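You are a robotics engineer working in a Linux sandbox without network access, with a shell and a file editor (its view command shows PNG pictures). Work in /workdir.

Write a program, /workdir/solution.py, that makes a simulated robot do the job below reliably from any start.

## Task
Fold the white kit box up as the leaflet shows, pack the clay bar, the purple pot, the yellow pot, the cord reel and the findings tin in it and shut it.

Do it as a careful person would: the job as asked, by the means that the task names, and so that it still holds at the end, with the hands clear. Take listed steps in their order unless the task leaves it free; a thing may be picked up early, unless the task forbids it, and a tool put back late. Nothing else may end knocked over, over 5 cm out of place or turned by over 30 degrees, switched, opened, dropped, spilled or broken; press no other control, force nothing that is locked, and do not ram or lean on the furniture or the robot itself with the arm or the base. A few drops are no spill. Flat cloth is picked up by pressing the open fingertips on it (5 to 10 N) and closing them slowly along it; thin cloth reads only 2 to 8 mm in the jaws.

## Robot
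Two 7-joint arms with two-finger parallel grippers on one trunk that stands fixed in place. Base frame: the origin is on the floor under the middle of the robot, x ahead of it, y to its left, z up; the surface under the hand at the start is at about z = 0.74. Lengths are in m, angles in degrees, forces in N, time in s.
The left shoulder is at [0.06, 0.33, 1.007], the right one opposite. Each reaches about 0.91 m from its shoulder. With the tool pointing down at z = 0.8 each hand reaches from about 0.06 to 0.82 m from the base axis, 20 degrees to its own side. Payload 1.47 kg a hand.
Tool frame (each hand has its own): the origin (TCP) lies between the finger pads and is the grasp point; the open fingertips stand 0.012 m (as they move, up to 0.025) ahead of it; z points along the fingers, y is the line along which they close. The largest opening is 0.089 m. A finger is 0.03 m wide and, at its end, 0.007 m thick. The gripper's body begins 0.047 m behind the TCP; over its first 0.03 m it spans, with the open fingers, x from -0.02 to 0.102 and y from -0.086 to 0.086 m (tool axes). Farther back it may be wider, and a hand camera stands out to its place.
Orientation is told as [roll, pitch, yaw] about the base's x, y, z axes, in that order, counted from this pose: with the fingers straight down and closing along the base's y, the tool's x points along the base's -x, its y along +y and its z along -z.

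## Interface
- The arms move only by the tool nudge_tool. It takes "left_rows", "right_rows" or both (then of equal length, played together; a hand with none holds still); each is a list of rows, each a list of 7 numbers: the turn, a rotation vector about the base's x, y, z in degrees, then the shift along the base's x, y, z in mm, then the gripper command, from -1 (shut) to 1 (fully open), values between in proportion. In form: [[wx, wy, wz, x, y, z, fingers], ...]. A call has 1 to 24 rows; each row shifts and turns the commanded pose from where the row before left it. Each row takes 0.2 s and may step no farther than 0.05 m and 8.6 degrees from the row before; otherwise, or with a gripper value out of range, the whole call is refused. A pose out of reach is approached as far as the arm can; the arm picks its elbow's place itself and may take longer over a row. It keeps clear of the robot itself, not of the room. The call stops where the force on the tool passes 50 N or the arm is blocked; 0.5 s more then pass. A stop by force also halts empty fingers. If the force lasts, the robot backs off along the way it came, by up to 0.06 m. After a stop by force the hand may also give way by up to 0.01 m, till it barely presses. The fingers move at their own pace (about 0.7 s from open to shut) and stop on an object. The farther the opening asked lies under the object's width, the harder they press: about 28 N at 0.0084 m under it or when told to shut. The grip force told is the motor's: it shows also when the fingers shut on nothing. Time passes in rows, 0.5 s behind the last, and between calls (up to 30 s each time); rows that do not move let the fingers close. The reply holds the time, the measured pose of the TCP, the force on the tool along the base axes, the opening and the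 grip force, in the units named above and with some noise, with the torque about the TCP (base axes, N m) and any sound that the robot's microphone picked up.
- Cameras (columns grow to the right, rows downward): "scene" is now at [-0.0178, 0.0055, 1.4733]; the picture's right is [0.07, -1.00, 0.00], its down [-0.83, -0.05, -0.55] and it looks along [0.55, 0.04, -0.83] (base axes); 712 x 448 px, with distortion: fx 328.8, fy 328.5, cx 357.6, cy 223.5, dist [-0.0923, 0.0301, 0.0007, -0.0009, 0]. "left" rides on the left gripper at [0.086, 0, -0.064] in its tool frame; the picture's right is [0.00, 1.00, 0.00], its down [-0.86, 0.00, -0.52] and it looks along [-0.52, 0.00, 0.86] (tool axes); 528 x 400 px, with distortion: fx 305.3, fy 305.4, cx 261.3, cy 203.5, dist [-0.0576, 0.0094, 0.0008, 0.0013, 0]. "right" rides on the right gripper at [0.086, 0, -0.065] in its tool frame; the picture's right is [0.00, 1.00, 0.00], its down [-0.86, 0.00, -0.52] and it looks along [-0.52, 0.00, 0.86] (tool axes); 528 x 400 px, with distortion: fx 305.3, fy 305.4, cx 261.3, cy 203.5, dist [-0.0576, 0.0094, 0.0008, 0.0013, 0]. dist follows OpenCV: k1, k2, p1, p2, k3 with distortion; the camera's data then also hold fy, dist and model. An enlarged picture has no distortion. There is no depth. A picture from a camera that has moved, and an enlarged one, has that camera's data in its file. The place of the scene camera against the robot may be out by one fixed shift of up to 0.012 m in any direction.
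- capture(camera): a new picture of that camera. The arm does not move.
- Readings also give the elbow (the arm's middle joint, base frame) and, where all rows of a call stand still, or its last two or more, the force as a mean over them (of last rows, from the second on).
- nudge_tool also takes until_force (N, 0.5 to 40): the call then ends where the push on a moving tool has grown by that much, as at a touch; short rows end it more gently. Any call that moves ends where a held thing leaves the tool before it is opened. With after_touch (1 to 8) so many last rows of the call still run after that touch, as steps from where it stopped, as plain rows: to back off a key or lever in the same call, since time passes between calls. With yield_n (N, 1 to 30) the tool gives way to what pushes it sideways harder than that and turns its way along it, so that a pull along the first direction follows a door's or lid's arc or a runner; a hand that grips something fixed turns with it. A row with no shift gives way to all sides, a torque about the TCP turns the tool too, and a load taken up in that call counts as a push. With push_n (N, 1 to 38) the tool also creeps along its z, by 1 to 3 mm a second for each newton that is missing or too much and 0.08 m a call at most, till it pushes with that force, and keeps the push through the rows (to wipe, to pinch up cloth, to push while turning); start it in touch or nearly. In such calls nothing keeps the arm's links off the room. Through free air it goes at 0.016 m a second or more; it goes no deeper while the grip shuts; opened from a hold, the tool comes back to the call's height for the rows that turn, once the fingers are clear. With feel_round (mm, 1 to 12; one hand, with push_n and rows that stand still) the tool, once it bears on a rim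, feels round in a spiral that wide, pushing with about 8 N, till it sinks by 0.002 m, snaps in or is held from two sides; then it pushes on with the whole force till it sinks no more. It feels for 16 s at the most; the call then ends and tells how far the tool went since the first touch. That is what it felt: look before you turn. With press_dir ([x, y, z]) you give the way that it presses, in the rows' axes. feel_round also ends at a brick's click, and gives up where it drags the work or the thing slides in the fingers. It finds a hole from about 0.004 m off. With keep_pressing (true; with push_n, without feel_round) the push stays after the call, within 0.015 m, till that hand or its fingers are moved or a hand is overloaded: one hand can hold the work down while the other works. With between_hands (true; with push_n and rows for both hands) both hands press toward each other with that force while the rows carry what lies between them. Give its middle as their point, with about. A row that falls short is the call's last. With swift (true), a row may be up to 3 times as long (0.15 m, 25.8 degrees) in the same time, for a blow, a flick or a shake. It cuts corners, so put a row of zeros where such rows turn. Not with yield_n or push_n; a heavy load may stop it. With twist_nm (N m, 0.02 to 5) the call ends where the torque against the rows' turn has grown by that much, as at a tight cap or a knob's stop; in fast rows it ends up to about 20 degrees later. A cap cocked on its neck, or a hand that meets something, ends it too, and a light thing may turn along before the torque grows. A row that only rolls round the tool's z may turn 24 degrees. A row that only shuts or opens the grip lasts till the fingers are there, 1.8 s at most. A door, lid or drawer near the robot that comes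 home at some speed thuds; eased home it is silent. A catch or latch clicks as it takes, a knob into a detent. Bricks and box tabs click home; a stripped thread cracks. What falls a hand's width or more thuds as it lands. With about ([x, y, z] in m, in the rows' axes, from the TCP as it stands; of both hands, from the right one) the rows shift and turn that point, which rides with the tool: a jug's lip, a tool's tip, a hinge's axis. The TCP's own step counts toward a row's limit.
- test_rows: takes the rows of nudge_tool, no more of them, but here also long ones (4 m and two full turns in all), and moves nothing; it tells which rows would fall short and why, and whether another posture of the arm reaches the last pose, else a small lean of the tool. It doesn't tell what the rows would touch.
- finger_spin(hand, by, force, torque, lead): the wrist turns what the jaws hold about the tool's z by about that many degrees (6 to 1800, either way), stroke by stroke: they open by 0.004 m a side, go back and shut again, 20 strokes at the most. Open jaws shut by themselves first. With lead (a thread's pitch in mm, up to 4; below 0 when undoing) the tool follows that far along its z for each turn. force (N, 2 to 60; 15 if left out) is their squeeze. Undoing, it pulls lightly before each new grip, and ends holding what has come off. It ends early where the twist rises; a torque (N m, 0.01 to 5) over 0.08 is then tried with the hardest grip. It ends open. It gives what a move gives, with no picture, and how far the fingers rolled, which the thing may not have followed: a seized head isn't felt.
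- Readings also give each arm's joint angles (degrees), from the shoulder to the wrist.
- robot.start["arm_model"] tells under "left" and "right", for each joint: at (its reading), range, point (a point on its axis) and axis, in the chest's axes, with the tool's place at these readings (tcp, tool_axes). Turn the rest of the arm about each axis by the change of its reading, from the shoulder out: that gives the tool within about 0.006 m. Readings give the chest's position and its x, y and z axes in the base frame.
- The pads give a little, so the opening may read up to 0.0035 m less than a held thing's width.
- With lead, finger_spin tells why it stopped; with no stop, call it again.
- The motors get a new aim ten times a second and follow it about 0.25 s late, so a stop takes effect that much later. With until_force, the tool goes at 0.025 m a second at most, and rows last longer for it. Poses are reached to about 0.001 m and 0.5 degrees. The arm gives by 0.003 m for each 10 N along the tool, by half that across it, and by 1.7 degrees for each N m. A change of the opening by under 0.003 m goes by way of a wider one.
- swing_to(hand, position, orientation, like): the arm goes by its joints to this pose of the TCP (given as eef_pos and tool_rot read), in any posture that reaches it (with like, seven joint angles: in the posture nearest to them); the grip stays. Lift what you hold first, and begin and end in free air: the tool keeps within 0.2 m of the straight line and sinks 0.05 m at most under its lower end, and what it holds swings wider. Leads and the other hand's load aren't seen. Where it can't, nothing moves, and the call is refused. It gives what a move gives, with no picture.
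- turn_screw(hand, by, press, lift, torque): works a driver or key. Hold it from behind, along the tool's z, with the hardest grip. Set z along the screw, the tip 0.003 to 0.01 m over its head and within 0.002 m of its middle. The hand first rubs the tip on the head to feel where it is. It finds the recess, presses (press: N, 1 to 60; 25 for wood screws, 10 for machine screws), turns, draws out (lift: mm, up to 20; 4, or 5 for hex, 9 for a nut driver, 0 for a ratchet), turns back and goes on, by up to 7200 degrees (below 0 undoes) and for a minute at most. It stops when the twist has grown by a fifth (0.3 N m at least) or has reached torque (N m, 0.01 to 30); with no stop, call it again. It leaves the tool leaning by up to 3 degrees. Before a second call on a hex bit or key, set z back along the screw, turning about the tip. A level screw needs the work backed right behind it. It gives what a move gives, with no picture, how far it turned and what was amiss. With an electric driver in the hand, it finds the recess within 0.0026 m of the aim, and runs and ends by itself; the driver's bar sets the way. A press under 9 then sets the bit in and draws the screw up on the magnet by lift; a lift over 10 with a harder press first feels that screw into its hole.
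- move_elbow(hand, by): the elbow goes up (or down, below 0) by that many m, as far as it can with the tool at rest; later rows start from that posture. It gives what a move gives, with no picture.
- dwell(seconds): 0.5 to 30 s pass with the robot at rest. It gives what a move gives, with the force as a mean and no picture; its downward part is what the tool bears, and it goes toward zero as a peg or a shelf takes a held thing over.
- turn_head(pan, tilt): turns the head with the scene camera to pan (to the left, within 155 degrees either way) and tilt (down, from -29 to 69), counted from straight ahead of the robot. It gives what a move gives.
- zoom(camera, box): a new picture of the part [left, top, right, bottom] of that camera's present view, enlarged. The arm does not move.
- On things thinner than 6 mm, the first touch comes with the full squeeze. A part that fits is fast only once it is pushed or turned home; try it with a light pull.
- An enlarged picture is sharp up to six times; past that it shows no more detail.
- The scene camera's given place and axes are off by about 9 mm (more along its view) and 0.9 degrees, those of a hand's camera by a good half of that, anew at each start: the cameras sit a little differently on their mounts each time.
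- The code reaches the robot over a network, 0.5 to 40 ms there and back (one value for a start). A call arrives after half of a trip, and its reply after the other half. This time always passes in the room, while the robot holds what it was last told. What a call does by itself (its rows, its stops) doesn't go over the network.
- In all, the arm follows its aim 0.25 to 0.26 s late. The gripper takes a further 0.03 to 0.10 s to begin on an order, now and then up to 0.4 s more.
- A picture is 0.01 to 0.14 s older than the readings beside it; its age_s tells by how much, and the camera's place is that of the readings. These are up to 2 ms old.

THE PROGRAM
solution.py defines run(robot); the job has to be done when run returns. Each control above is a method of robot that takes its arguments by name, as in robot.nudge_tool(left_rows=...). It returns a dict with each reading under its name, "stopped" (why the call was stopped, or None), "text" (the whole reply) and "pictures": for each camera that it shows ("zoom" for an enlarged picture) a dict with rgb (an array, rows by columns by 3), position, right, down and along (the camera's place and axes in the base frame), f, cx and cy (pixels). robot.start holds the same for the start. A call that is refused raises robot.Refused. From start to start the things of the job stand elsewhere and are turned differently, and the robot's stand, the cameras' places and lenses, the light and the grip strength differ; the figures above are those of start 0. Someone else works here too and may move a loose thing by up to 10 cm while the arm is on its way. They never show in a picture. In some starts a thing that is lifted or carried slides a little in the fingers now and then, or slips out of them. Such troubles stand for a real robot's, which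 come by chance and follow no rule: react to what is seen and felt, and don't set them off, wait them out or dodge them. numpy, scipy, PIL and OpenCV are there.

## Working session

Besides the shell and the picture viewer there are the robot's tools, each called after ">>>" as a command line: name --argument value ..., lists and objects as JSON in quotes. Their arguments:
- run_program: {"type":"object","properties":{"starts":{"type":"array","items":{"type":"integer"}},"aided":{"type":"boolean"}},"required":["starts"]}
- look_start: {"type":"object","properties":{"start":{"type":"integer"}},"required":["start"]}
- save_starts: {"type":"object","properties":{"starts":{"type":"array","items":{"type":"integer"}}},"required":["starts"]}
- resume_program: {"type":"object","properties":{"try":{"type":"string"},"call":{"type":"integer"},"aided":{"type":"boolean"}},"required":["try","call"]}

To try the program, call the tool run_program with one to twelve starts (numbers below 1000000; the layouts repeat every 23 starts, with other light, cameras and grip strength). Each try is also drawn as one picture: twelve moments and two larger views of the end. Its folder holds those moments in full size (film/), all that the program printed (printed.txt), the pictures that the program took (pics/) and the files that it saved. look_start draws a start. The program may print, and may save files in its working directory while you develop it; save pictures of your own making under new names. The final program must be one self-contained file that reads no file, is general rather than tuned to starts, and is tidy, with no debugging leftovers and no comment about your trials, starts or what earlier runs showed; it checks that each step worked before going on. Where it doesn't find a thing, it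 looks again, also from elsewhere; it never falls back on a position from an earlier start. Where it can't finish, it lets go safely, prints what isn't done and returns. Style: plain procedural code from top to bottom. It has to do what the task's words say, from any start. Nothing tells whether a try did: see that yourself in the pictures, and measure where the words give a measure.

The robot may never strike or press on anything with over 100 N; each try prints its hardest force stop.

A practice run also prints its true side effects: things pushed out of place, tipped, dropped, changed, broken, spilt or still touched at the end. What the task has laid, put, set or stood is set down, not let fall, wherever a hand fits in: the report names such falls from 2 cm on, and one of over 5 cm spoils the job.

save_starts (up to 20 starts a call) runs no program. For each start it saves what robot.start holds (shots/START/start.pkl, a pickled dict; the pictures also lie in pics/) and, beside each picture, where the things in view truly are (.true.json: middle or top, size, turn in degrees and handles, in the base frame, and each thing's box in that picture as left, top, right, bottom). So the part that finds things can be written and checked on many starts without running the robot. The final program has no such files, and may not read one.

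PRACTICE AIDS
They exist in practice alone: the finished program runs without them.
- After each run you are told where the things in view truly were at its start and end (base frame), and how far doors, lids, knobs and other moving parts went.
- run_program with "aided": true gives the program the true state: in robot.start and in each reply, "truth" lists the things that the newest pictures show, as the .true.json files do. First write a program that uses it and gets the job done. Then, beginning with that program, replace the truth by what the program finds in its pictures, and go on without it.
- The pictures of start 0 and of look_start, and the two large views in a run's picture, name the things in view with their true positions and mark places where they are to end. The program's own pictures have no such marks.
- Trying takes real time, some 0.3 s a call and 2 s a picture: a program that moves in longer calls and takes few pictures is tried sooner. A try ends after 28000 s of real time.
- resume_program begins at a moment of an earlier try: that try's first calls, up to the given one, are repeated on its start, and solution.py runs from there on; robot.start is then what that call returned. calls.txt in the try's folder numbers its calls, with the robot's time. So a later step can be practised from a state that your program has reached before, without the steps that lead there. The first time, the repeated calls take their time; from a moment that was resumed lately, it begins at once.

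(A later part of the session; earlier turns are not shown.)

```bash
cd /workdir && cat src/p4.py src/p5.py
```

```text
# ---------------------------------------------------------------- placing the box

# For each stage: the card's outline, where fingertips come down beside it, what has to lie on the table,
# and the farthest places that the hands go to, each with the hands that may do it.
STAGES = {
    "tray": {
        "outline": ring(mirrored([(-182, 84), (-133, 86), (-133, 137), (129, 137), (132, 88), (176, 126), (247, 126),
                                  (268, 82), (308, 69)])),
        "fingers": mirrored([(-205, 0), (-190, 0), (-120, 132), (-8, 156), (8, 156), (120, 132)]),
        "resting": mirrored([(-165, 50), (-90, 100), (90, 100)]),
        "needs": [[("left", (50, 15, 3), (0, 15, 0))], [("left", (74, 0, 55), (0, 0, 0))],
                  [("left", (120, 78, 11), (0, 0, 15))], [("right", (120, -78, 11), (0, 0, -15))],
                  [("right", (0, -60, 3), (0, 0, 0))], [("right", (-40, -20, 40), (90, 0, -15))]]},
    "lid": {
        "outline": ring(mirrored([(-79, 91), (126, 90), (176, 126), (247, 126), (268, 82), (308, 69)])),
        "fingers": mirrored([(-110, 0), (200, 144), (220, 144), (325, 30)]),
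        "resting": mirrored([(-62, 72), (62, 72), (205, 50)]),
        "needs": [[("left", (325, 25, 50), (-90, 0, 10)), ("right", (325, -25, 50), (90, 0, -10))],
                  [("left", (205, 40, 3), (0, 0, 0))], [("right", (205, -40, 3), (0, 0, 0))],
                  [("right", (210, -82, 70), (0, 15, 0))], [("right", (260, 0, 90), (90, 0, -10))]]},
}


def laid_at(points, boxes):
    """Points of the box's frame in the world, for each of several poses."""
    x, y = np.array(points, float).T
    c, s = cosd(boxes[:, 2:]), sind(boxes[:, 2:])
    return np.stack([boxes[:, :1] + c * x - s * y, boxes[:, 1:2] + s * x + c * y], -1)


def swept(stage, boxes):
    """The outline on its way to each of the poses."""
    return np.concatenate([laid_at(stage["outline"], S["box"] + (boxes - S["box"]) * part)
                           for part in (0.25, 0.5, 0.75, 1)], 1)


def crowding(name, stage, boxes):
    """How deep a thing would reach into the room that the box and the fingers need at each pose."""
    return np.maximum(np.max(6 - gap_to(name, swept(stage, boxes)), 1),
                      np.max(21 - gap_to(name, laid_at(stage["fingers"], boxes)), 1)).clip(0)


def best_pose(stage):
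    """Where the box should lie: on the table, within both hands' reach, clear of all else and not far off."""
    x, y, yaw = S["box"]
    boxes = np.stack(np.meshgrid(x + np.arange(-260, 61, 10), y + np.arange(-200, 101, 10),
                                 yaw + np.arange(-60, 61, 4), indexing="ij"), -1).reshape(-1, 3)
    cost = 0.04 * np.linalg.norm((boxes - S["box"]) * (1, 1, 2), axis=1) + 3 * np.any(boxes != S["box"], 1)
    cost += 1.5 * (-boxes[:, 2]).clip(0) + 0.8 * (boxes[:, 2] - 22).clip(0)
    cost += 3 * np.max(14 - charted("ledge", laid_at(stage["resting"], boxes)), 1).clip(0)
    for ways in stage["needs"]:
        cost += np.min([stretch(*way, boxes) for way in ways], 0).clip(0)
    good = np.argsort(cost)[:3000]
    boxes, cost = boxes[good], cost[good]
    cost += 10 * np.max(15 - charted("room", swept(stage, boxes)), 1).clip(0)
    cost += 3 * np.max(45 - charted("room", laid_at(stage["fingers"], boxes)), 1).clip(0)
    for name in set(S["things"]) - set(S["packed"]):
        depth = crowding(name, stage, boxes)
        cost += np.minimum(3 * depth, 25 + 0.2 * depth)
    return boxes[np.argmin(cost)]


def slide_box(goal):
    """Take the box by a wall that stands and draw it to a pose."""
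    hand, place, turn = "right", np.array([-73.0, 0, 25]), (90, 0, 0)
    if S["stage"] == "tray":
        lean = 90 - S["folds"]["left side"]
        hand, place, turn = "left", np.array([0, 89 + 24 * sind(lean), 24 * cosd(lean)]), (0, 0, lean)
    back = -tool_axes(turn)[:, 2]
    travel(hand, place + 45 * back, turn, grip=-0.1)
    look()
    if np.linalg.norm(tip(hand) - place - 45 * back) > 15:
        raise RuntimeError("the box has moved")
    move(hand, (*(place + 45 * back), *turn), place, step=15)
    shift(hand, (0, 0, 0), grip=-0.85 if S["stage"] == "lid" else -1)
    held, turn = tip(hand), turn_of(hand)
    path = []
    for pose in np.linspace(S["box"], goal, 5)[1:]:
        spin = pose[2] - S["box"][2]
        path.append((*to_box(to_world(held, pose)), turn[0] + spin, *(about_z(spin)[:2, :2] @ turn[1:])))
    move(hand, *path, step=15)
    S["box"] = goal.copy()
    shift(hand, (0, 0, 0), grip=-0.1)
    shift(hand, 60 * back, 3)
    stand_by(hand)
    look()


def place_box(stage):
    """Bring the box to a good pose for a stage of the work. Things in its way are stood aside first."""
    S.update(stage=stage, placed=None)
    for name in set(THINGS) - set(S["packed"]):
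        see_from_head(name)
    goal = best_pose(STAGES[stage])
    for name in sorted(set(S["things"]) - set(S["packed"])):
        if crowding(name, STAGES[stage], goal[None]) > 2:
            pick_up(name)
            stand_aside(goal)
    if np.linalg.norm((goal - S["box"]) * (1, 1, 3)) > 9:
        slide_box(goal)
    if np.linalg.norm((goal - S["box"]) * (1, 1, 3)) > 20:
        raise RuntimeError("the box did not slide into reach")
    S["placed"] = goal


# ---------------------------------------------------------------- folding the tray

def touch_down(hand, height):
    """Lower the hand until it touches what is expected at this height."""
    way = tip(hand)[2] - height + 5
    if not shift(hand, (0, 0, -way), int(way / 1.5), until_force=3):
        raise RuntimeError("the fingers found nothing under them")
    if tip(hand)[2] - lowest_corner(hand) > height + 5:
        raise RuntimeError("the fingers came down on something else")


def follow(holder, before):
    """The card has slid as far as the hand that holds it down has given way."""
    S["box"] = S["box"] + (*world_way(tip(holder) - before)[:2], 0)


def hold_down(hand, x, y, turn=(0, 0, 0), newtons=25):
    """Pin the card to the table with one hand, and keep pressing."""
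    travel(hand, (x, y, 16), turn)
    touch_down(hand, 3)
    touched = tip(hand)
    shift(hand, (0, 0, 0), 8, push_n=newtons, keep_pressing=True, press_dir=-UP)
    follow(hand, touched)


def pin(hand, x, y, turn=(0, 0, 0)):
    """Hold the card down and make sure that it lies where it is thought to."""
    hold_down(hand, x, y, turn)
    look()
    if np.linalg.norm(tip(hand)[:2] - (x, y)) > 12:
        raise RuntimeError("the box has moved")


def let_go(hand):
    shift(hand, (0, 0, 75), 4)
    stand_by(hand)


def work_on(name):
    S["panel"] = name
    S["steady"] -= set(family(name))


def check_fold(name, low, high, names=None):
    measure_fold(look(), name, range(0, 131, 3), names or [name])
    if not low <= S["folds"][name] <= high:
        raise RuntimeError(f"the {name} stands at {S['folds'][name]:.0f} degrees")


def lift_edge(hand, edge, out, turn, radius, newtons, angles):
    """Press a fingertip against a flat panel's cut edge and carry it up along its arc. Tells whether it held."""
    out, held = np.array([*out, 0.0]), tip(OTHER[hand])
    travel(hand, (*edge, 9) + 10 * out, turn)
    level = lowest_corner(hand) + 0.4
    if not shift(hand, (0, 0, level - 1.5 - tip(hand)[2]), 8, until_force=2):
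        shift(hand, (0, 0, level + 0.2 - tip(hand)[2]))
    if tip(hand)[2] > level + 1.8:
        raise RuntimeError("the fingers came down on something else")
    shift(hand, (0, 0, -1.2))
    shift(hand, (0, 0, 0), 8, push_n=newtons, press_dir=-out)
    shift(hand, (0, 0, 1.2))
    for start, end in zip((0, *angles), angles):
        arc = [radius * (out * cosd(a) + UP * sind(a)) for a in np.linspace(start, end, int((end - start) / 7) + 1)]
        middle = (start + end) / 2
        play({hand: [[0, 0, 0, *way, -1] for way in np.diff(arc, axis=0)]},
             push_n=newtons, press_dir=-out * cosd(middle) - UP * sind(middle))
        bearing_on = np.linalg.norm(force(hand)) > 2.5
        if not bearing_on:
            break
    clear = tip(hand) + 15 * UP
    move(hand, clear, (*edge, clear[2]) + 18 * out)
    follow(OTHER[hand], held)
    return bearing_on


def start_crease(hand, edge, out, turn, radius, newtons=14, angles=(28, 55)):
    """Lift a flat panel so far that it stays off the table and a finger fits under it."""
    if not any(lift_edge(hand, edge, out, turn, radius, newtons, angles) for _ in range(3)):
        raise RuntimeError("the fingertip slips off the card's edge")


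def push_path(crease, out, radius, angles):
    """Where the fingertips are while they push a panel from outside through these angles."""
    out = np.array([*out, 0.0])
    path = []
    for a in angles:
        if a <= 90:
            aside, height = radius * cosd(a) + 14, max(3, radius * sind(a) - 20)
        else:
            aside = (radius - 13) * cosd(a) + 1.5 * sind(a) + np.interp(a, (130, 160), (12.5, 6))
            height = (radius - 13) * sind(a) - 1.5 * cosd(a) - np.interp(a, (130, 160), (8, 0))
        path.append((*crease, 1.5) + aside * out + height * UP)
    return path


def push_over(hand, crease, out, turn, radius, angle, seconds):
    """Get under a started panel, push it over to an angle and hold it there until the crease has set."""
    path = push_path(crease, out, radius, (0, 30, 45, 60, 75, 90, *np.linspace(100, angle, int((angle - 82) / 11))))
    start = path[0] + np.r_[out, 0] * 4 + 1.5 * UP
    if np.linalg.norm(tip(hand) - start) > 60:
        travel(hand, start + 30 * UP, turn)
    move(hand, start, *path[1:], step=12)
    pause(seconds)
    move(hand, *path[-2:5:-2], path[5], path[4] + np.r_[out, 0] * 20 + 50 * UP, step=20)


def fold_side(hand):
    s, name = SIGN[hand], hand + " side"
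    work_on(name)
    pin(OTHER[hand], 0, -60 * s)
    if S["folds"][name] < 20:
        start_crease(hand, (0, 138.2 * s), (0, s), (0, 0, 0), 49.2)
    push_over(hand, (0, 89 * s), (0, s), (0, 0, 0), 49.2, 127, 8)
    let_go(OTHER[hand])
    stand_by(hand)
    check_fold(name, 55, 100, family(name))


def fold_ears(hand):
    """Sweep both ears of one side inward, then stand that side up again."""
    s = SIGN[hand]
    work_on(hand + " side")
    pin(OTHER[hand], 0, -60 * s)
    for end, ear in ((-1, hand + " front ear"), (1, hand + " back ear")):
        if S["folds"][ear] < 75:
            path = [(end * x, s * y, z) for x, y, z in (
                (120, 132, 10), (120, 95, 10), (120, 78, 11), (114, 64, 15), (102, 53, 21), (85, 48, 24), (68, 46, 24),
                (50, 52, 24), (40, 62, 24), (36, 72, 24), (42, 58, 24), (45, 70, 80))]
            travel(hand, path[0], (0, 0, 15 * s))
            move(hand, *path[1:10], step=10)
            pause(0.5)
            move(hand, *path[10:], step=20)
    travel(hand, (0, 140 * s, 15), (0, 0, 0))
    move(hand, (0, 115 * s, 20), (0, 102 * s, 24), step=10)
    pause(4)
    move(hand, (0, 135 * s, 24), (0, 140 * s, 80))
    let_go(OTHER[hand])
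    stand_by(hand)
    view = look()
    measure_fold(view, hand + " side", range(40, 101, 3), [hand + " side"])
    for ear in (hand + " front ear", hand + " back ear"):
        measure_fold(view, ear, range(0, 131, 3), [ear])
    if min(S["folds"][hand + " front ear"], S["folds"][hand + " back ear"]) < 75:
        raise RuntimeError("an ear is not folded in")


def raise_front():
    """Start the creases of the rim and the inner wall, then push the front wall upright."""
    work_on("front")
    pin("left", 50, 15, (0, 15, 0))
    if S["folds"]["front"] < 8:
        start_crease("right", (-179.5, 0), (-1, 0), (90, 0, 0), 52, 8, (28, 55, 62))
    move("right", (-205, 0, 50, 0, -15, 0), (-205, 0, 6), (-190, 0, 6))
    move("right", (-175, 0, 15), *[(-85.9 - 95 * cosd(a), 0, 95 * sind(a) - 23.8) for a in (32, 42, 52)],
         *[(-92.6 - 77 * cosd(a), 0, 77 * sind(a) - 2.5) for a in (58, 70, 82, 92)], step=10)
    pause(4)
    move("right", (-130, 0, 72), (-175, 0, 55, 90, 0, 0))
    S["folds"].update(front=35, rim=17, inner=7)
    let_go("left")
    stand_by("right")
    check_fold("front", 20, 70, family("front"))


def roll_front():
    """Roll the front over the ears, push its tabs along the floor to their slots and press them home."""
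    travel("right", (-185, -20, 62), (90, 0, -15), height=130)
    travel("left", (74, 0, 58), (0, 0, 0), grip=0.6, height=90)
    shift("left", (0, 0, -30), 15, until_force=9)
    shift("left", (0, 0, 0), 5, push_n=9, keep_pressing=True, press_dir=-UP)
    move("right", *[(x, -20, z) for x, z in ((-140, 62), (-120, 72), (-100, 78), (-80, 78), (-66, 76), (-52, 70),
                                             (-38, 62), (-28, 53), (-25, 43), (-28, 35), (-36, 31), (-44, 30))], step=8)
    pause(6)
    shift("left", (0, 0, 45), 3)
    hold_down("left", 98, 45, (0, 0, 18), 30)
    x = tip("right")[0]
    move("right", (x + 10, -10, 26, 0, 3, -3), (x + 12, -10, 15), step=8)
    shift("right", (-20, 0, 0), 10)
    shift("right", (0, 0, 0), 12, push_n=18, press_dir=(-1, 0, 0))
    play({"right": [[0, 0, 0, 0, 0, -1, -1]] * 18 + [[0, 0, 0, 0, 0, 0, -1]] * 6}, push_n=25, press_dir=(-1, 0, 0))
    S["box"] = S["box"] + (*world_way((tip("right")[0] + 54, 0, 0))[:2], 0)
    shift("right", (42, 0, 16), 6)
    travel("right", (-73, -10, 85), (0, 0, 0))
    touch_down("right", 54)
    shift("right", (0, 0, 0), 12, push_n=32, press_dir=-UP)
    let_go("right")
    let_go("left")


def lock_front():
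    if not S["clicks"]:
        roll_front()
    if not S["clicks"]:
        raise RuntimeError("the front's tabs did not click home")
    S["folds"].update({"front": 90, "rim": 87, "inner": 93, "left side": 89, "right side": 89})
    S["steady"] |= {"left side", "right side", "rim", "left back ear", "right back ear"}
    S.update(panel=None, stage=None)
    look()
```

```bash
cd /workdir && cat src/p6.py src/p7.py src/p8.py src/p9.py
```

```text
# ---------------------------------------------------------------- folding the lid

def crease_flap():
    """Crease the flap short of a right angle, so that it will press on the front wall and keep the lid down."""
    hand = min(SIGN, key=lambda hand: stretch(hand, (325, 25 * SIGN[hand], 50), (0, 0, 10 * SIGN[hand])))
    s = SIGN[hand]
    work_on("flap")
    pin(OTHER[hand], 165, -45 * s, (-90 * s, 0, -8 * s))
    if S["folds"]["flap"] < 20:
        start_crease(hand, (308, 25 * s), (1, 0), (-90 * s, 0, 10 * s), 40)
    push_over(hand, (268, 25 * s), (1, 0), (-90 * s, 0, 10 * s), 40, 135, 5)
    let_go(OTHER[hand])
    stand_by(hand)
    check_fold("flap", 62, 110)


def crease_wing(hand):
    s, name = SIGN[hand], hand + " wing"
    work_on(name)
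    pin(OTHER[hand], 205, -45 * s)
    if S["folds"][name] < 20:
        start_crease(hand, (210, 125.7 * s), (0, s), (0, 0, 0), 42)
    push_over(hand, (210, 84.5 * s), (0, s), (0, 0, 0), 42, 169, 4)
    let_go(OTHER[hand])
    stand_by(hand)
    check_fold(name, 88, 115)


def raise_lid():
    """Take the lid by its right wing and swing it up with the back wall."""
    pin("left", -35, 30, (0, 0, 10))
    work_on("back")
    hinge, start = np.array([76.6, 0, 1.5]), S["folds"]["back"]
    swing = [(*(hinge + rotation([0, -a, 0]) @ (128.4, -83, 12.5)), 0, 15 - 0.6 * a, 0)
             for a in np.linspace(start, 76, 9)]
    travel("right", np.add(swing[0][:3], (5, 1, 56)), swing[0][3:], grip=-0.3, height=85 + 3 * start)
    move("right", swing[0])
    shift("right", (0, 0, 0), grip=-1)
    move("right", *swing[1:], step=10)
    pause(8)
    move("right", (115, -85, 123), step=10)
    shift("right", (0, 0, 0), grip=-0.3)
    shift("right", (-10, 0, 80), 3)
    let_go("left")
    stand_by("right")
    S["folds"].update(lid=4)
    check_fold("back", 25, 90, family("back"))


# ---------------------------------------------------------------- carrying the things

BAR_SLOTS = [(51, 0)]
ROUND_SLOTS = [(13, 36), (13, -36), (-33, 36), (-33, -36)]


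def footprint(name, yaw):
    """Points round a thing's middle, along its outline."""
    length, width, _ = THINGS[name][0]
    outline = ring(mirrored([(-length / 2, width / 2), (length / 2, width / 2)]), 8)
    if length == width:
        outline *= length / 2 / np.linalg.norm(outline, axis=1, keepdims=True)
    return np.c_[outline, np.zeros(len(outline))] @ about_z(yaw).T


def obstacles(skip):
    """Points on the box and on all things but one."""
    points = [box_points()]
    for name in set(S["things"]) - {skip}:
        outline = base_of(name) + footprint(name, S["things"][name][2] - S["box"][2])
        points += [outline + THINGS[name][0][2] * part * UP for part in (0.5, 1)]
    return np.concatenate(points)


def clearance(pose, width, points):
    """The least gap between the hand, opened so wide, and these points or the clutter on the table."""
    half, sunk = width / 2, 24 - tip_ahead(width / 44.5 - 1)
    blocks = np.array([  # each from and to: (toward the camera, aside, up from the fingertips)
        [(-15.5, half, 0), (15.5, half + 7, 8)], [(-15.5, half, 8), (15.5, half + 13, 39)],
        [(-15.5, 0, 39), (15.5, half + 22, 58)], [(-20, 0, 58 - sunk), (20, 49 + 0.42 * width, 85)],
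        [(-33, 0, 69 - sunk), (33, 50, 144)], [(33, 0, 72 - sunk), (105, 22, 108)],
        [(-58, 0, 102 - sunk), (0, 40, 144)], [(-55, 0, 144), (55, 55, 330)]])
    axes = tool_axes(pose[3:]) * (1, 1, -1)
    local = (points - pose[:3]) @ axes
    local[:, 1] = abs(local[:, 1])
    outside = np.maximum(blocks[:, 0] - local[:, None], local[:, None] - blocks[:, 1])
    gaps = np.linalg.norm(outside.clip(0), axis=-1) + outside.max(-1).clip(max=0)
    corners = np.array([(x, s * high[1], z) for low, high in blocks for x in (low[0], high[0])
                        for z in (low[2], high[2]) for s in (1, -1)]) @ axes.T + pose[:3]
    return min(gaps.min(), np.min(corners[:, 2] - charted("rise", to_world(corners))) / 1.8)


def grip_pose(base, azimuth, pitch):
    """The fingertips' place and turn when they hold a thing that stands at base, leaning away from their camera."""
    turn = (azimuth, -pitch * cosd(azimuth), -pitch * sind(azimuth))
    depth = (17 - 15.5 * sind(pitch)) / cosd(pitch)
    return np.r_[np.add(base, 22 * UP) + tool_axes(turn)[:, 2] * depth, turn]


def can_reach(hand, pose):
    home = bearing(shoulder(hand) - pose[:3])
    return stretch(hand, pose[:3], pose[3:]) <= 0 and abs(wrapped(pose[3] - home)) > 50


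def base_of(name):
    place = S["things"][name]
    return to_box((*place[:2], S["table"] + 3 * in_tray(place)))


def plan_grip(name):
    """The best way to take a thing: its worth, the least gap, the hand, the azimuth, the pitch and the span held."""
    length, width, _ = THINGS[name][0]
    holds = [(azimuth, width) for azimuth in range(0, 360, 12)]
    if length != width:
        yaw = S["things"][name][2] - S["box"][2]
        holds = [(yaw, width), (yaw + 90, length), (yaw + 180, width), (yaw + 270, length)]
    points, ways = obstacles(name), []
    for hand in SIGN:
        for azimuth, span in holds:
            for pitch in range(0, 55, 6):
                pose = grip_pose(base_of(name), azimuth, pitch)
                if can_reach(hand, pose):
                    gap = clearance(pose, span + 16, points)
                    arm = pose[:3] - shoulder(hand)
                    strain = 0.03 * abs(wrapped(azimuth - bearing(arm))) + 0.01 * np.linalg.norm(arm)
                    worth = 3 * min(gap, 5) + 0.5 * min(gap, 22) - 0.25 * pitch - 0.1 * span - strain
                    ways.append((worth, gap, hand, azimuth, pitch, span))
    if not ways:
        raise RuntimeError(f"the {name} is out of reach")
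    return max(ways)


def holding(hand, span):
    return span - 6 < opening(hand) < span + 4


def pick_up(name):
    """Take a thing and lift it off."""
    _, gap, hand, azimuth, pitch, span = plan_grip(name)
    if gap < -1:
        raise RuntimeError(f"there is no room for the fingers round the {name}")
    pose, wide = grip_pose(base_of(name), azimuth, pitch), (span + 16) / 44.5 - 1
    travel(hand, pose[:3] + 50 * UP, pose[3:], grip=wide, height=180)
    pause(0.5)
    before = S["things"][name]
    if not see_thing(name, before, 14, capture(hand), 0.5) or np.linalg.norm((S["things"][name] - before)[:2]) > 9:
        raise RuntimeError(f"the {name} has moved")
    if name == "clay bar":
        azimuth += (S["things"][name][2] - before[2] + 90) % 180 - 90
    pose = grip_pose(base_of(name), azimuth, pitch)
    pose[:3] -= tool_axes(pose[3:])[:, 2] * (tip_ahead(span / 44.5 - 1) - tip_ahead(wide))
    move(hand, pose + (0, 0, 30, 0, 0, 0))
    if shift(hand, pose[:3] - tip(hand), 10, until_force=5) and tip(hand)[2] > pose[2] + 4:
        raise RuntimeError(f"the fingers came down on the {name}")
    shift(hand, (0, 0, 0), grip=(span - 14) / 44.5 - 1)
    if not holding(hand, span):
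        raise RuntimeError(f"the {name} was missed")
    S["held"] = (name, hand, pitch, span, azimuth - (S["things"][name][2] - S["box"][2]))
    shift(hand, (0, 0, 20), 2)


def carry(goal):
    """Bring the held thing over a goal, by the way on which it can stay lowest over the table."""
    name, hand, _, span, _ = S["held"]
    start, goal = np.r_[tip(hand), turn_of(hand)], goal.copy()
    for pose in (start, goal):
        home = bearing(shoulder(hand) - pose[:3])
        pose[3] = (pose[3] - home) % 360 + home
    goal[3] += 360 * round((bearing(shoulder(hand) - start[:3]) - bearing(shoulder(hand) - goal[:3])) / 360)
    points, parts = obstacles(name), np.linspace(0, 1, 13)[:, None]
    aside = np.r_[np.cross(UP, goal[:3] - start[:3]), 0, 0, 0] / (np.linalg.norm((goal - start)[:2]) + 20)
    routes = []
    for bow in (0, 50, -50, 100, -100):
        poses = start + (goal - start) * parts + aside * bow * np.sin(np.pi * parts ** 1.5)
        for pose in poses:
            under = points[np.linalg.norm(points[:, :2] - pose[:2], axis=1) < THINGS[name][0][0] / 2 + 30, 2]
            pose[2] = max([20, *under]) + goal[2] + 10
            while clearance(pose, span, points) < 12 and pose[2] < 200:
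                pose[2] += 12
        poses[:, 2] = np.max([poses[:, 2], np.r_[poses[1:, 2], 0], np.r_[0, poses[:-1, 2]]], 0)
        off_table = np.max(30 - charted("ledge", to_world(poses[:, :3]))).clip(0)
        routes.append((poses[:, 2].mean() + 0.1 * abs(bow) + 2 * off_table, bow, poses))
    move(hand, *min(routes)[2], step=25)


def set_down(goal, nudge=0):
    """Lower the held thing until it stands, push it a little along x if asked to, and let go."""
    name, hand, _, span, _ = S["held"]
    carry(goal - (nudge, 0, 0, 0, 0, 0))
    move(hand, goal + (-nudge, 0, 38, 0, 0, 0), step=20)
    touched = shift(hand, (0, 0, -46), 20, until_force=3)
    if not holding(hand, span):
        raise RuntimeError(f"the {name} slipped out of the fingers")
    if not touched or tip(hand)[2] > goal[2] + 14:
        raise RuntimeError(f"the {name} did not come to stand")
    shift(hand, (nudge, 0, 0.5), 2)
    shift(hand, (0, 0, 0), grip=(span + 9) / 44.5 - 1)
    S["held"], S["things"][name] = None, np.r_[to_world(goal[:3])[:2], goal[3] + S["box"][2] - S["held"][4]]
    shift(hand, (0, 0, 110 - tip(hand)[2]), 6)
    stand_by(hand)


def stand_aside(box):
    """Stand the held thing on the table: near, easy to take again and clear of the box's way to a pose."""
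    name, hand, pitch, span, _ = S["held"]
    grid = level_grid(S["box"][:2] + (100, 0), 400, 20, 0).reshape(-1, 3)
    radius, points, stage = THINGS[name][0][0] / 2, obstacles(name), STAGES[S["stage"]]
    busy = np.r_[to_world(points)[::3, :2], swept(stage, box[None])[0], laid_at(stage["fingers"], box[None])[0]]
    gap = np.min(np.linalg.norm(grid[:, None, :2] - busy, axis=-1), 1) - radius
    gap = np.min([gap, charted("room", grid) - radius - 10, charted("ledge", grid) - radius], 0)
    for pose in (S["box"], box):
        gap[inside(stage["outline"].tolist(), to_box(grid, pose))] = -100
    strain = np.array([min(stretch(h, place, (0, 0, 0)) for h in SIGN) for place in to_box(grid)]).clip(0)
    cost = 0.05 * np.linalg.norm(to_box(grid) - tip(hand), axis=1) + 0.5 * strain - gap.clip(max=35)
    for place in to_box(grid[np.argsort(cost)[:60]]):
        for swing in (0, 30, -30, 60, -60):
            pose = grip_pose(place, bearing(place - shoulder(hand)) + swing, pitch)
            if can_reach(hand, pose) and clearance(pose, span + 9, points) > 8:
                set_down(pose)
                see_from_head(name)
                return
    raise RuntimeError(f"there is no room to stand the {name}")


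# ---------------------------------------------------------------- packing

def count_packed():
    """Find the box again, and in it what has been packed. What now lies elsewhere no longer counts."""
    view = look()
    for name, place in list(S["packed"].items()):
        S["things"][name] = np.r_[to_world((*place[:2], 0))[:2], place[2] + S["box"][2]]
        if not see_thing(name, S["things"][name], 14, view, 0.45) and see_from_head(name):
            del S["packed"][name]


def free_slot():
    """The hand's pose at the first slot that has room for the held thing and the fingers, and the nudge into it."""
    name, hand, pitch, span, twist = S["held"]
    slots, azimuths, nudge = ROUND_SLOTS, (0, 180), 6
    if name == "clay bar":
        slots, azimuths, nudge = BAR_SLOTS, (twist + 90, twist - 90), 0 if S["packed"] else 6
    for x, y in slots:
        outline = to_world(footprint(name, 90) + (x - nudge, y, 0))
        if all(gap_to(other, outline).min() > 2 for other in set(S["things"]) - {name}):
            poses = [grip_pose((x, y, 3), azimuth, pitch) for azimuth in azimuths]
            gaps = [clearance(pose - (nudge, 0, 0, 0, 0, 0), span + 9, obstacles(name)) if can_reach(hand, pose) else -9
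                    for pose in poses]
            if max(gaps) > (1 if pitch else -3):
                return poses[np.argmax(gaps)], nudge
    return None


def pack(name):
    """Put a thing into the tray. A neighbour in the way, or a thing taken at too flat a slant, is stood aside first."""
    for _ in range(5):
        count_packed()
        if name in S["packed"]:
            return
        find_thing(name)
        cramped = plan_grip(name)[1] < 0
        loose = set(S["things"]) - set(S["packed"]) - {name}
        neighbours = [other for other in loose if gap_to(other, S["things"][name]) < 70]
        if cramped and neighbours:
            pick_up(max(neighbours, key=lambda other: plan_grip(other)[1]))
            stand_aside(S["box"])
            continue
        if not (cramped and in_tray(S["things"][name])):
            pick_up(name)
            slot = free_slot()
            if slot is None:
                stand_aside(S["box"])
                continue
            set_down(*slot)
        S["packed"][name] = np.r_[base_of(name)[:2], S["things"][name][2] - S["box"][2]]
    raise RuntimeError(f"the {name} does not go into the tray")


# ---------------------------------------------------------------- shutting the lid

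def swing_lid():
    """With one hand before the box, swing the lid over with the other and tuck the flap in."""
    travel("left", (-110, 0, 38), (180, -25, 15), height=110)
    if not shift("left", (28, 0, 0), 14, until_force=1):
        shift("left", (-8, 0, 0))
    start = min(S["folds"]["back"], 45) - 5
    behind = [(89.6 + 191 * cosd(a), 0, 191 * sind(a) - 22) for a in np.linspace(start, 90, 7)]
    travel("right", np.add(behind[0], (18, 0, 0)), (90, 0, -10), height=200)
    over = []
    for a in range(100, 161, 10):
        reach = np.interp(a, (90, 140), (120, 100))
        over.append((76.6 + reach * cosd(a) + 1.5 * sind(a) + np.interp(a, (100, 120), (11, 6)), 0,
                     50.7 + reach * sind(a) - 1.5 * cosd(a)))
    move("right", *behind, step=12)
    move("right", *over, step=10)
    shift("left", (-12, 0, 0))
    move("right", (5, 0, 83), (46, 0, 68), step=8)
    move("left", (-105, 0, 64), (-86, 0, 64), step=8)
    shift("left", (10, 0, 0), 4)
    play({"left": [[0, 0, 0, -0.4, 0, -1.6, -1]] * 4, "right": [[0, 0, 0, -0.2, 0, -1.5, -1]] * 4})
    shift("left", (-25, 0, 10), 2)


def shut_lid():
    """Swing the lid over unless it is nearly shut, and press it home until its creases have set."""
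    if S["panel"] != "lid":
        count_packed()
        for name in set(THINGS) - set(S["packed"]):
            pack(name)
    work_on("lid")
    if S["folds"]["back"] + S["folds"]["lid"] < 166:
        swing_lid()
    else:
        travel("right", (30, 0, 75), (90, 0, -10), height=110)
    shift("right", (0, 0, 0), 12, push_n=14, press_dir=-UP)
    stand_by("left")
    pause(25)
    shift("right", (0, 0, 15), 3)
    shift("right", (20, 0, 120), 6)
    stand_by("right")
    S["folds"].update(back=88, lid=92)
    pause(3)
    check_fold("lid", 89, 100)


# ---------------------------------------------------------------- the job

def back_off():
    """Stand a carried thing on the table, let go of everything and lift both hands clear."""
    if S["held"] and holding(S["held"][1], S["held"][3]):
        shift(S["held"][1], (0, 0, 15), 2)
        stand_aside(S["box"])
    S["held"] = None
    for hand in sorted(SIGN, key=lambda hand: -np.hypot(*tip(hand)[:2])):
        if opening(hand) > 1 and S["now"][hand + "_grip_force"] > 5:
            shift(hand, (0, 0, 0), grip=min((opening(hand) + 12) / 44.5 - 1, 1))
        shift(hand, (0, 0, max(150 - tip(hand)[2], 0)), 8)
    for hand in SIGN:
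        if "chart" in S:
            stand_by(hand, 150)
        else:
            park(hand)


def recover():
    """After a trouble: back off, see how things stand, and bring the box back if it has been moved."""
    back_off()
    if "chart" not in S:
        return
    view = look()
    if S["panel"] == "lid":
        fit = {back: measure_fold(view, "lid", range(0, 101, 4), ["lid"], back=back) for back in range(32, 89, 8)}
        S["folds"]["back"] = max(fit, key=fit.get)
    if S["panel"]:
        for name in family(S["panel"]) if S["panel"] == "front" else [S["panel"]]:
            measure_fold(view, name, range(0, 131, 3), family(name))
    if S["stage"] and S["placed"] is not None and np.linalg.norm((S["box"] - S["placed"]) * (1, 1, 3)) > 45:
        place_box(S["stage"])


def attempt(step, *arguments):
    """Do a step, several times if need be. Tells whether it was done."""
    for tries in range(5):
        try:
            if tries:
                recover()
            step(*arguments)
            return True
        except (RuntimeError, S["robot"].Refused) as trouble:
            print(f"Trouble in {step.__name__}: {trouble}")
    return False


STEPS = [
    ("raise the arms", raise_arms),
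    ("find the box", find_box),
    ("look over the table", survey),
    ("fold the left side up", fold_side, "left"),
    ("bring the card into reach", place_box, "tray"),
    ("fold the right side up", fold_side, "right"),
    ("fold the right ears in", fold_ears, "right"),
    ("fold the left ears in", fold_ears, "left"),
    ("fold the front up", raise_front),
    ("lock the front over the ears", lock_front),
    ("bring the lid into reach", place_box, "lid"),
    ("fold the flap", crease_flap),
    ("fold the right wing", crease_wing, "right"),
    ("fold the left wing", crease_wing, "left"),
    ("raise the back and the lid", raise_lid),
    *[("pack the " + name, pack, name) for name in THINGS],
    ("shut the lid", shut_lid),
]


def run(robot):
    S.update(robot=robot, now=robot.start, table=740.0, box=np.zeros(3), grip={"left": 1, "right": 1}, clicks=0,
             folds=dict.fromkeys(PANELS, 0.0), steady=set(PANELS), panel=None, stage=None, placed=None,
             things={}, packed={}, held=None)
    for number, (_, step, *arguments) in enumerate(STEPS):
        if not attempt(step, *arguments):
            attempt(back_off)
            print("Not done: " + ", ".join(words for words, *_ in STEPS[number:]) + ".")
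            return
    print("The box is folded, packed and shut.")
```

```bash
cd /workdir && cat src/dev.py tools/build.sh tools/res.py tools/ed.py tools/lg.sh tools/sm.sh; ls runs | tail -20
```

```text
# ================= development only =================
import pickle, re, traceback, time
np.set_printoptions(precision=1, suppress=True, linewidth=200)
LOG = open('log.txt', 'w'); D = {'n': 0, 'T': {}, 'views': [], 'N': {}, 'last': {}, 'depth': 0}
def log(*a):
    LOG.write(re.sub(r'\[ ', '[', re.sub(' +', ' ', ' '.join(map(str, a)))) + '\n'); LOG.flush()
TN = {'left side':'left side','right side':'right side','left front ear':'left front ear','right front ear':'right front ear','left back ear':'left back ear','right back ear':'right back ear','front wall':'front','wall top':'rim','inner wall':'inner','back wall':'back','lid':'lid','lid flap':'flap','left lid wing':'left wing','right lid wing':'right wing'}
SHORT = {'left side':'LS','right side':'RS','left front ear':'LF','right front ear':'RF','left back ear':'LB','right back ear':'RB','front':'FW','rim':'WT','inner':'IW','back':'BW','lid':'LID','flap':'FL','left wing':'LW','right wing':'RW'}
def true_box():
    N = D['N']
    if 'white kit box' not in N: return None
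    b = N['white kit box']; yaw = b['yaw'] + 90; c = np.array(b['centre'][:2]) * 1000
    return np.array([*c, wrapped(yaw)])
def true_folds():
    return {TN[k]: v['now'] for k, v in D['N'].items() if k in TN}
def changes():
    s = ''
    for k, v in true_folds().items():
        if abs(v - D['last'].get(k, 0)) > 1.9: s += f'{SHORT[k]}{v:.0f} '; D['last'][k] = v
    b = true_box()
    if b is not None:
        e = np.r_[to_box((*b[:2], 0))[:2], wrapped(b[2] - S['box'][2]), D['N']['white kit box']['tilt']]
        if np.abs(e - D['last'].get('box', 0)).max() > 1.2: s += f'off{e.round().astype(int)} '; D['last']['box'] = e
    return s
class Proxy:
    def __init__(s, r): s.r = r; s.start = r.start; s.Refused = r.Refused; s.take(r.start)
    def take(s, rep):
        if 'truth' in rep:
            D['N'] = {t['name'].replace('white kit box ', ''): t for t in rep['truth']}; D['T'].update(D['N'])
    def __getattr__(s, name):
        def f(**kw):
            rep = getattr(s.r, name)(**kw); D['n'] += 1; s.take(rep)
            if 'left_eef_pos' in rep:
                S['now'] = rep
                fr = [x.name for x in traceback.extract_stack()[:-1] if x.name not in ('play', 'f', 'w', '<module>', '<listcomp>')]
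                t = f"{D['n']} [{rep['time_s']:.0f}] {'/'.join(fr[-3:])}: "
                for h in SIGN:
                    if h + '_rows' in kw or kw.get('hand') == h or (name == 'dwell' and np.linalg.norm(force(h)) > 1.5):
                        t += f"{h[0].upper()}{tip(h)} f{force(h)} " + (f"w{opening(h):.0f} " if opening(h) > .5 else '')
                    elif np.linalg.norm(force(h)) > 4: t += f"({h[0]}{force(h).round().astype(int)}) "
                t += changes()
                ey = rep['right_elbow'][1] * 1000; D['ey'] = min(D.get('ey', 0), ey)
                if ey < -345 and ('right_rows' in kw or kw.get('hand') == 'right'): t += f"ELBOW{ey:.0f} J{rep['right_joint angles'][:3]} "
                elif 'JOINTS' in globals() and ('right_rows' in kw or kw.get('hand') == 'right'): t += f"e{ey:.0f} J{rep['right_joint angles'][:3]} "
                if rep['stopped']: t += 'STOP ' + ('touch' if 'as much as was asked' in rep['stopped'] else str(rep['stopped'])[:200])
                for l in rep['text'].split('\n'):
                    if l.strip() and not re.match(r'(time_s|left_|right_|chest|head pan|left joints|right joints|stopped in|stops so|hardest press)', l): t += ' | ' + l[:200]
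                log(t)
            return rep
        return f
_as_view = as_view
def as_view(picture, camera):
    v = _as_view(picture, camera)
    D['views'].append({'n': D['n'], 'view': {**v, 'rgb': v['rgb'].astype(np.uint8)}, 'truth': dict(D['N']), 'state': state()})
    return v
def state():
    import copy
    st = copy.deepcopy({k: ({**v, 'rgb': np.zeros(v['rgb'].shape[:2] + (0,))} if k == 'overview' else v) for k, v in S.items() if k not in ('robot', 'now', 'chart')})
    return {**st, 'chart': S['chart']} if 'chart' in S else st
def traced(name, show=None, mark=False):
    g = globals().get(name)
    if g is None: return
    def w(*a, **k):
        if mark: log('>>', name, *[x for x in a if isinstance(x, (str, int))], 'at call', D['n']); D.setdefault('marks', {})[D['n']] = state()
        r = g(*a, **k)
        if show: log('  ', name, show(r, *a))
        return r
    globals()[name] = w
def box_err():
    b = true_box()
    return f"box{S['box']} err{None if b is None else S['box'] - b}"
traced('calibrate', lambda r, *a: f"{np.abs(r - S['box']).max():.1f} {box_err()} table{S['table']:.1f} " + ' '.join(str(v) for v in S['mount'].values()))
traced('search_box', lambda r, *a: f"{r[0]:.2f} {r[1]}")
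def thing_err(n):
    if n not in S['things'] or n not in D['T']: return f'{n}: -'
    t = D['T'][n]; e = S['things'][n] - (*np.array(t['centre'][:2]) * 1000, t['yaw']); e[2] = (e[2] + 90) % 180 - 90 if n == 'clay bar' else 0
    return f'{n} err{e}'
_fit_box = fit_box
def fit_box(*a):
    r = _fit_box(*a)
    if 'chart' in S: log(f"  fit_box {r[1]:.2f} err{r[0] - true_box() if true_box() is not None else None}")
    return r
traced('measure_fold', lambda r, v, n, *a: f"{n} {S['folds'][n]:.0f} true {true_folds().get(n)}")
traced('spot', lambda r, v, n, *a: f"{n} {r[1]:.2f}")
traced('best_pose', lambda r, *a: f"{S['box']} -> {r}")
traced('see_thing', lambda r, n, *a: thing_err(n) if r else n + ' unseen')
traced('plan_grip', lambda r, n: f"{n} gap{r[1]:.0f} {r[2:]}")
_attempt = attempt
def attempt(step, *a):
    log('>>', step.__name__, *a, 'at call', D['n']); D.setdefault('marks', {})[D['n']] = state()
    if 'STOP_AT' in globals() and step.__name__ == STOP_AT: raise KeyboardInterrupt
    return _attempt(step, *a)
_print = print
def print(*a):
    log('PRINT', *a); _print(*a)
def from_step(words):
    for w, step, *a in STEPS[[s[0] for s in STEPS].index(words):]:
        if not attempt(step, *a): log('GAVE UP', w); return
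_run = run
def run(robot):
    p = Proxy(robot); t0 = time.time()
    try:
        if 'RESUME' in globals():
            S.update(pickle.loads(RESUME)); S['robot'] = p; S['now'] = robot.start; D['n'] = RESUME_N
            if 'left_eef_pos' not in robot.start: pause(0.5)
            dev_run()
        else: _run(p)
    except BaseException: log(traceback.format_exc()[-900:])
    log('END real', round(time.time() - t0), 'elbow', D.get('ey'))
    log('FINAL', ' '.join(f"{SHORT[k]}{v:.0f}" for k, v in ((TN[k], t['now']) for k, t in D['T'].items() if k in TN)))
    for v in D['views']:
        v['view']['rgb'] = cv2.imencode('.jpg', v['view']['rgb'][..., ::-1], [cv2.IMWRITE_JPEG_QUALITY, 98, cv2.IMWRITE_JPEG_SAMPLING_FACTOR, cv2.IMWRITE_JPEG_SAMPLING_FACTOR_444])[1]
        v['state'].pop('chart', None)
    pickle.dump({'views': D['views'], 'marks': D.get('marks', {}), 'end': state()}, open('data.pkl', 'wb'))
#!/bin/bash
cd /workdir; cat src/p[0-9].py > prog.py; cat prog.py src/dev.py > solution.py; python3 -c "import ast;ast.parse(open('/workdir/solution.py').read())"
# usage: res.py runs/NNN_startK call "code;code"  -> solution.py that resumes there
import sys,pickle,subprocess,textwrap
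subprocess.run('/workdir/tools/build.sh')
D=pickle.load(open(sys.argv[1]+'/data.pkl','rb')); n=int(sys.argv[2])
st=D['marks'].get(n) or [v['state'] for v in D['views'] if v['n']<=n][-1]
if 'chart' in D['end']: st.setdefault('chart',D['end']['chart'])
print('marks',list(D['marks']))
open('/workdir/solution.py','a').write(f"\nRESUME={pickle.dumps(st)!r}\nRESUME_N={n}\ndef dev_run():\n"+textwrap.indent(sys.argv[3],'    ')+'\n')
def sub(path, old, new):
    path='/workdir/src/'+path+'.py' if '/' not in path else path
    s=open(path).read()
    assert s.count(old)==1, (path, s.count(old), old)
    open(path,'w').write(s.replace(old,new))
def between(path, a, b, new):
    path='/workdir/src/'+path+'.py' if '/' not in path else path
    s=open(path).read(); i=s.index(a); j=s.index(b,i) if b else len(s)
    open(path,'w').write(s[:i]+new+s[j:])
#!/bin/bash
cd /workdir; d=${2:-$(ls -d runs/* | tail -1)}; grep -v '^ *File\|\^\^\|^ *r = g(\|else: _run' $d/log.txt | sed -e 's/| stops so far.*//' -e 's/run\///g;s/dev_//' | cut -c1-${W:-190} | tail -${1:-60}
#!/bin/bash
# summary of the last batch of runs
cd /workdir; n=$(ls runs | tail -1 | cut -d_ -f1); n=${2:-$n}
for d in runs/${n}_*; do echo == $d; grep -E "${1:-calibrate|PRINT|FINAL|measure_fold|Error|ELBOW|END|STOP stopped|leant|heard}" $d/log.txt | sed -e 's/| stops so far.*//' | cut -c1-${W:-170}; done
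053_start1
054_start1
055_start1
056_start1
057_start1
058_start1
059_start1
060_start1
061_start1
062_start1
063_start1
064_start1
064_start11
064_start12
064_start17
064_start22
064_start7
065_start1
065_start11
065_start22
```

```bash
cd /workdir && ls runs/065_start1 runs/065_start1/film view | head -80; awk '/>> raise_front/,0' runs/065_start1/log.txt | sed -e 's/| stops so far.*//' -e 's/run\///g' | cut -c1-200 | head -70
```

```text
runs/065_start1:
calls.txt
data.pkl
film
film.png
log.txt
pics
printed.txt
solution.py

runs/065_start1/film:
00_0s.png
01_33s.png
02_60s.png
03_90s.png
04_116s.png
05_170s.png
06_219s.png
07_302s.png
08_435s.png
09_567s.png
10_630s.png
11_707s.png

view:
a.png
b.png
>> raise_front at call 148
149 [291] hold_down/travel/move: L[52.3 15.7 15.5] f[-0.8 0.2 -0.3] off[0 -1 0 0] 
150 [292] hold_down/touch_down/shift: L[52.3 14.4 7.4] f[-0.6 0.4 0. ] STOP touch
151 [295] pin/hold_down/shift: L[54.3 13.2 6.5] f[-7.9 4.4 23. ] off[2 -2 0 0] 
 fit_box 0.98 err[-0.6 0.3 0.1]
153 [300] lift_edge/travel/move: (l[-7 3 24]) R[-190.5 1.3 9.6] f[0.5 -0.3 1.1] off[2 0 0 0] 
154 [302] <genexpr>/lift_edge/shift: (l[-6 3 23]) R[-189.5 0.9 0.5] f[0. 0.6 0.7] STOP touch
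155 [302] <genexpr>/lift_edge/shift: (l[-6 2 24]) R[-189.3 0.9 0.5] f[-1.7 -1. 1.7] 
156 [305] <genexpr>/lift_edge/shift: (l[-5 4 25]) R[-182.9 0.5 0.7] f[-7.6 -0.2 4.4] 
157 [305] <genexpr>/lift_edge/shift: (l[-4 4 24]) R[-182.5 0.2 0.7] f[-6.2 0.9 3.2] 
158 [307] start_crease/<genexpr>/lift_edge: (l[-2 2 25]) R[-176.3 -1.6 23. ] f[-7.6 -1.5 0.5] IW7 WT8 FW6 off[5 -2 0 0] 
159 [308] start_crease/<genexpr>/lift_edge: (l[-3 2 26]) R[-159.4 -0.6 43.1] f[-7.5 -0.3 3.2] IW21 WT30 FW2 
160 [308] start_crease/<genexpr>/lift_edge: (l[-2 3 27]) R[-152.9 -0.3 46.4] f[-6.3 -1.4 4.6] WT39 FW-0 
161 [310] <genexpr>/lift_edge/move: (l[-2 3 26]) R[-194.7 -1.5 60.3] f[1.2 0.2 0.4] IW5 WT14 
162 [313] attempt/raise_front/move: (l[-1 2 25]) R[-189.5 2. 7.9] f[0. 0.4 -0.7] off[1 0 0 0] 
163 [318] attempt/raise_front/move: (l[-1 2 25]) R[-90.3 0.7 75.4] f[-1.2 0.3 1.4] IW13 WT29 FW75 
164 [323] attempt/raise_front/pause: L[53.4 14.3 6.5] f[0.5 1.3 25. ] R[-90.1 0.4 75.2] f[-1.5 -0.4 2.5] 
165 [326] attempt/raise_front/move: (l[0 2 25]) R[-174.1 -0.2 54.8] f[-0. -0.9 -0.5] IW7 WT16 FW41 
166 [327] raise_front/let_go/shift: L[46. 18.8 64. ] f[-0.4 -0.3 -0.1] 
167 [330] stand_by/travel/move: L[-7.7 213.5 169.4] f[0. 0. 0.7] 
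168 [335] stand_by/travel/move: R[4.1 -216. 169. ] f[0.1 0.5 -0.3] 
 fit_box 0.97 err[-0.2 -0.1 0.2]
 measure_fold front 51 true None
>> lock_front at call 169
170 [340] roll_front/travel/move: R[-185.4 -17.6 63. ] f[-0.6 -0.4 0. ] 
171 [342] roll_front/travel/move: L[75. -0.2 59. ] f[-0.7 0.8 0. ] w71 
172 [346] lock_front/roll_front/shift: L[76.5 -0.1 33.6] f[1.5 -0.1 5.1] w73 RB83 LB87 RS90 LS90 
173 [347] lock_front/roll_front/shift: L[77.2 0.1 31.5] f[-0.5 0.1 9.1] w74 LS92 
174 [353] lock_front/roll_front/move: (l[1 1 9]) R[-52.7 -20.1 70.9] f[-4.5 -0.5 3.1] IW13 WT33 RB95 LB99 FW90 LF90 off[13 1 0 0] 
175 [356] lock_front/roll_front/move: (l[-1 1 7]) R[-36. -19.8 34.9] f[5.7 -0.3 5.6] IW75 WT72 FW87 
176 [362] lock_front/roll_front/pause: L[77.4 -0.8 29.4] f[-0.5 -0.9 7.5] w74 R[-36.3 -19.7 34.9] f[5.1 -0.4 5.5] 
177 [364] lock_front/roll_front/shift: L[74.7 1.1 68.1] f[-0. -0.5 0. ] w70 IW71 WT69 LB88 RB86 off[0 1 0 0] 
178 [364] hold_down/travel/move: L[74.2 0.5 84. ] f[-0.4 0. -0.1] w70 (r[2 0 4]) 
179 [367] hold_down/travel/move: L[98.5 45.9 14.6] f[0.3 0.3 0. ] RS88 LS88 off[-3 1 0 0] 
180 [369] hold_down/touch_down/shift: L[99.4 45.6 4.7] f[-0.2 -0.1 1. ] STOP touch
181 [371] roll_front/hold_down/shift: L[100.9 44.5 3.2] f[-12.5 6. 30.2] 
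182 [374] lock_front/roll_front/move: (l[-10 6 30]) R[-32.8 -9.2 15.7] f[0.8 0.1 2.6] IW78 
183 [377] lock_front/roll_front/shift: (l[-11 6 29]) R[-50.7 -11. 14.3] f[4.5 -0.7 0.4] IW101 FW89 
184 [380] lock_front/roll_front/shift: (l[-12 4 30]) R[-59.8 -10.2 15.5] f[18.4 2.9 0.4] IW111 off[-6 1 -2 2] 
185 [385] attempt/lock_front/roll_front: (l[-15 2 30]) R[-64. -8.8 10.1] f[23.7 0.2 11.1] off[-9 1 -3 0] 
186 [387] lock_front/roll_front/shift: (l[-13 2 30]) R[-31.9 -9.4 12.7] f[1.5 -0.4 0.9] IW93 WT58 off[2 1 -3 0] 
187 [389] roll_front/travel/move: (l[-12 1 30]) R[-32.6 -12.2 85.4] f[0.6 -0. -0.3] IW64 WT40 RF86 FW52 LS73 
188 [390] lock_front/roll_front/travel: (l[-11 1 28]) R[-32.6 -11.9 85.3] f[0.8 0.1 0.8] 
189 [392] roll_front/travel/move: (l[-10 1 30]) R[-71.6 -9.9 85.2] f[-0. -0.2 0.1] 
190 [395] roll_front/touch_down/shift: (l[-10 1 29]) R[-73.2 -11.1 67.7] f[0.2 -0. -0.2] LF86 STOP touch
PRINT Trouble in lock_front: the fingers came down on something else
191 [397] recover/back_off/shift: L[108. 46.4 130.8] f[0.1 -0.7 -0.1] RS74 
192 [400] recover/back_off/shift: R[-72.1 -10.5 150.8] f[0.6 0.5 0.1] 
193 [402] stand_by/travel/move: L[-4.3 214. 172.1] f[-0.2 0.2 0. ] 
194 [405] stand_by/travel/move: R[5.2 -216. 171.1] f[0.2 0.2 -0.2] 
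 fit_box 0.97 err[-0.6 0.9 0.1]
 measure_fold front 43 true None
 measure_fold rim 21 true 40.1
 measure_fold inner 2 true 64.5
196 [412] roll_front/travel/move: R[-186. -19.5 59.1] f[-0.1 -0.2 -0.5] off[1 -1 0 0] 
197 [415] roll_front/travel/move: L[75.3 0.5 57.3] f[-1.6 0.1 -0.2] w71 
198 [418] lock_front/roll_front/shift: L[75.5 0.6 32.4] f[1.2 0. 4.7] w73 LB86 RB83 LS92 RS92 RF88 
199 [420] lock_front/roll_front/shift: L[76.3 0.1 31.4] f[-0.6 -0.2 8.3] w74 
200 [425] lock_front/roll_front/move: (l[0 1 8]) R[-50.7 -20.9 71.3] f[-0.2 -1.5 0.2] LF89 
201 [429] lock_front/roll_front/move: (l[0 0 10]) R[-43.3 -20. 30.9] f[0.5 0.4 -0.5] 
202 [435] lock_front/roll_front/pause: L[76.1 -0. 31.3] f[0.4 0.3 8.7] w74 
203 [436] lock_front/roll_front/shift: L[72.5 0.5 70.5] f[-0.6 0.3 -0.5] w71 RS75 
204 [437] hold_down/travel/move: L[73.4 1. 84.4] f[0.3 -0.2 0.7] w71 
205 [440] hold_down/travel/move: L[96.2 43.7 16.9] f[-0.2 -0.2 0. ] LS73 
206 [442] hold_down/touch_down/shift: L[98.4 43.5 4.5] f[0.2 0.2 1.4] STOP touch
207 [444] roll_front/hold_down/shift: L[100. 42.6 3.3] f[-10.1 3.6 29.4] 
208 [447] lock_front/roll_front/move: (l[-9 4 29]) R[-32.8 -9.9 15.1] f[-0.4 -0.2 0.3] off[1 1 0 0] 
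209 [450] lock_front/roll_front/shift: (l[-8 4 28]) R[-53. -9.9 14.8] f[0.4 -1. -0.2] 
210 [453] lock_front/roll_front/shift: (l[-9 3 29]) R[-112.5 -10. 14.7] f[2. -0. -0.1] IW52 WT30 FW10 
211 [458] attempt/lock_front/roll_front: (l[-15 3 32]) R[-122.2 -6.6 3.9] f[25.4 2.6 2.3] WT5 FW-0 IW40 off[-4 1 -2 0] 
```

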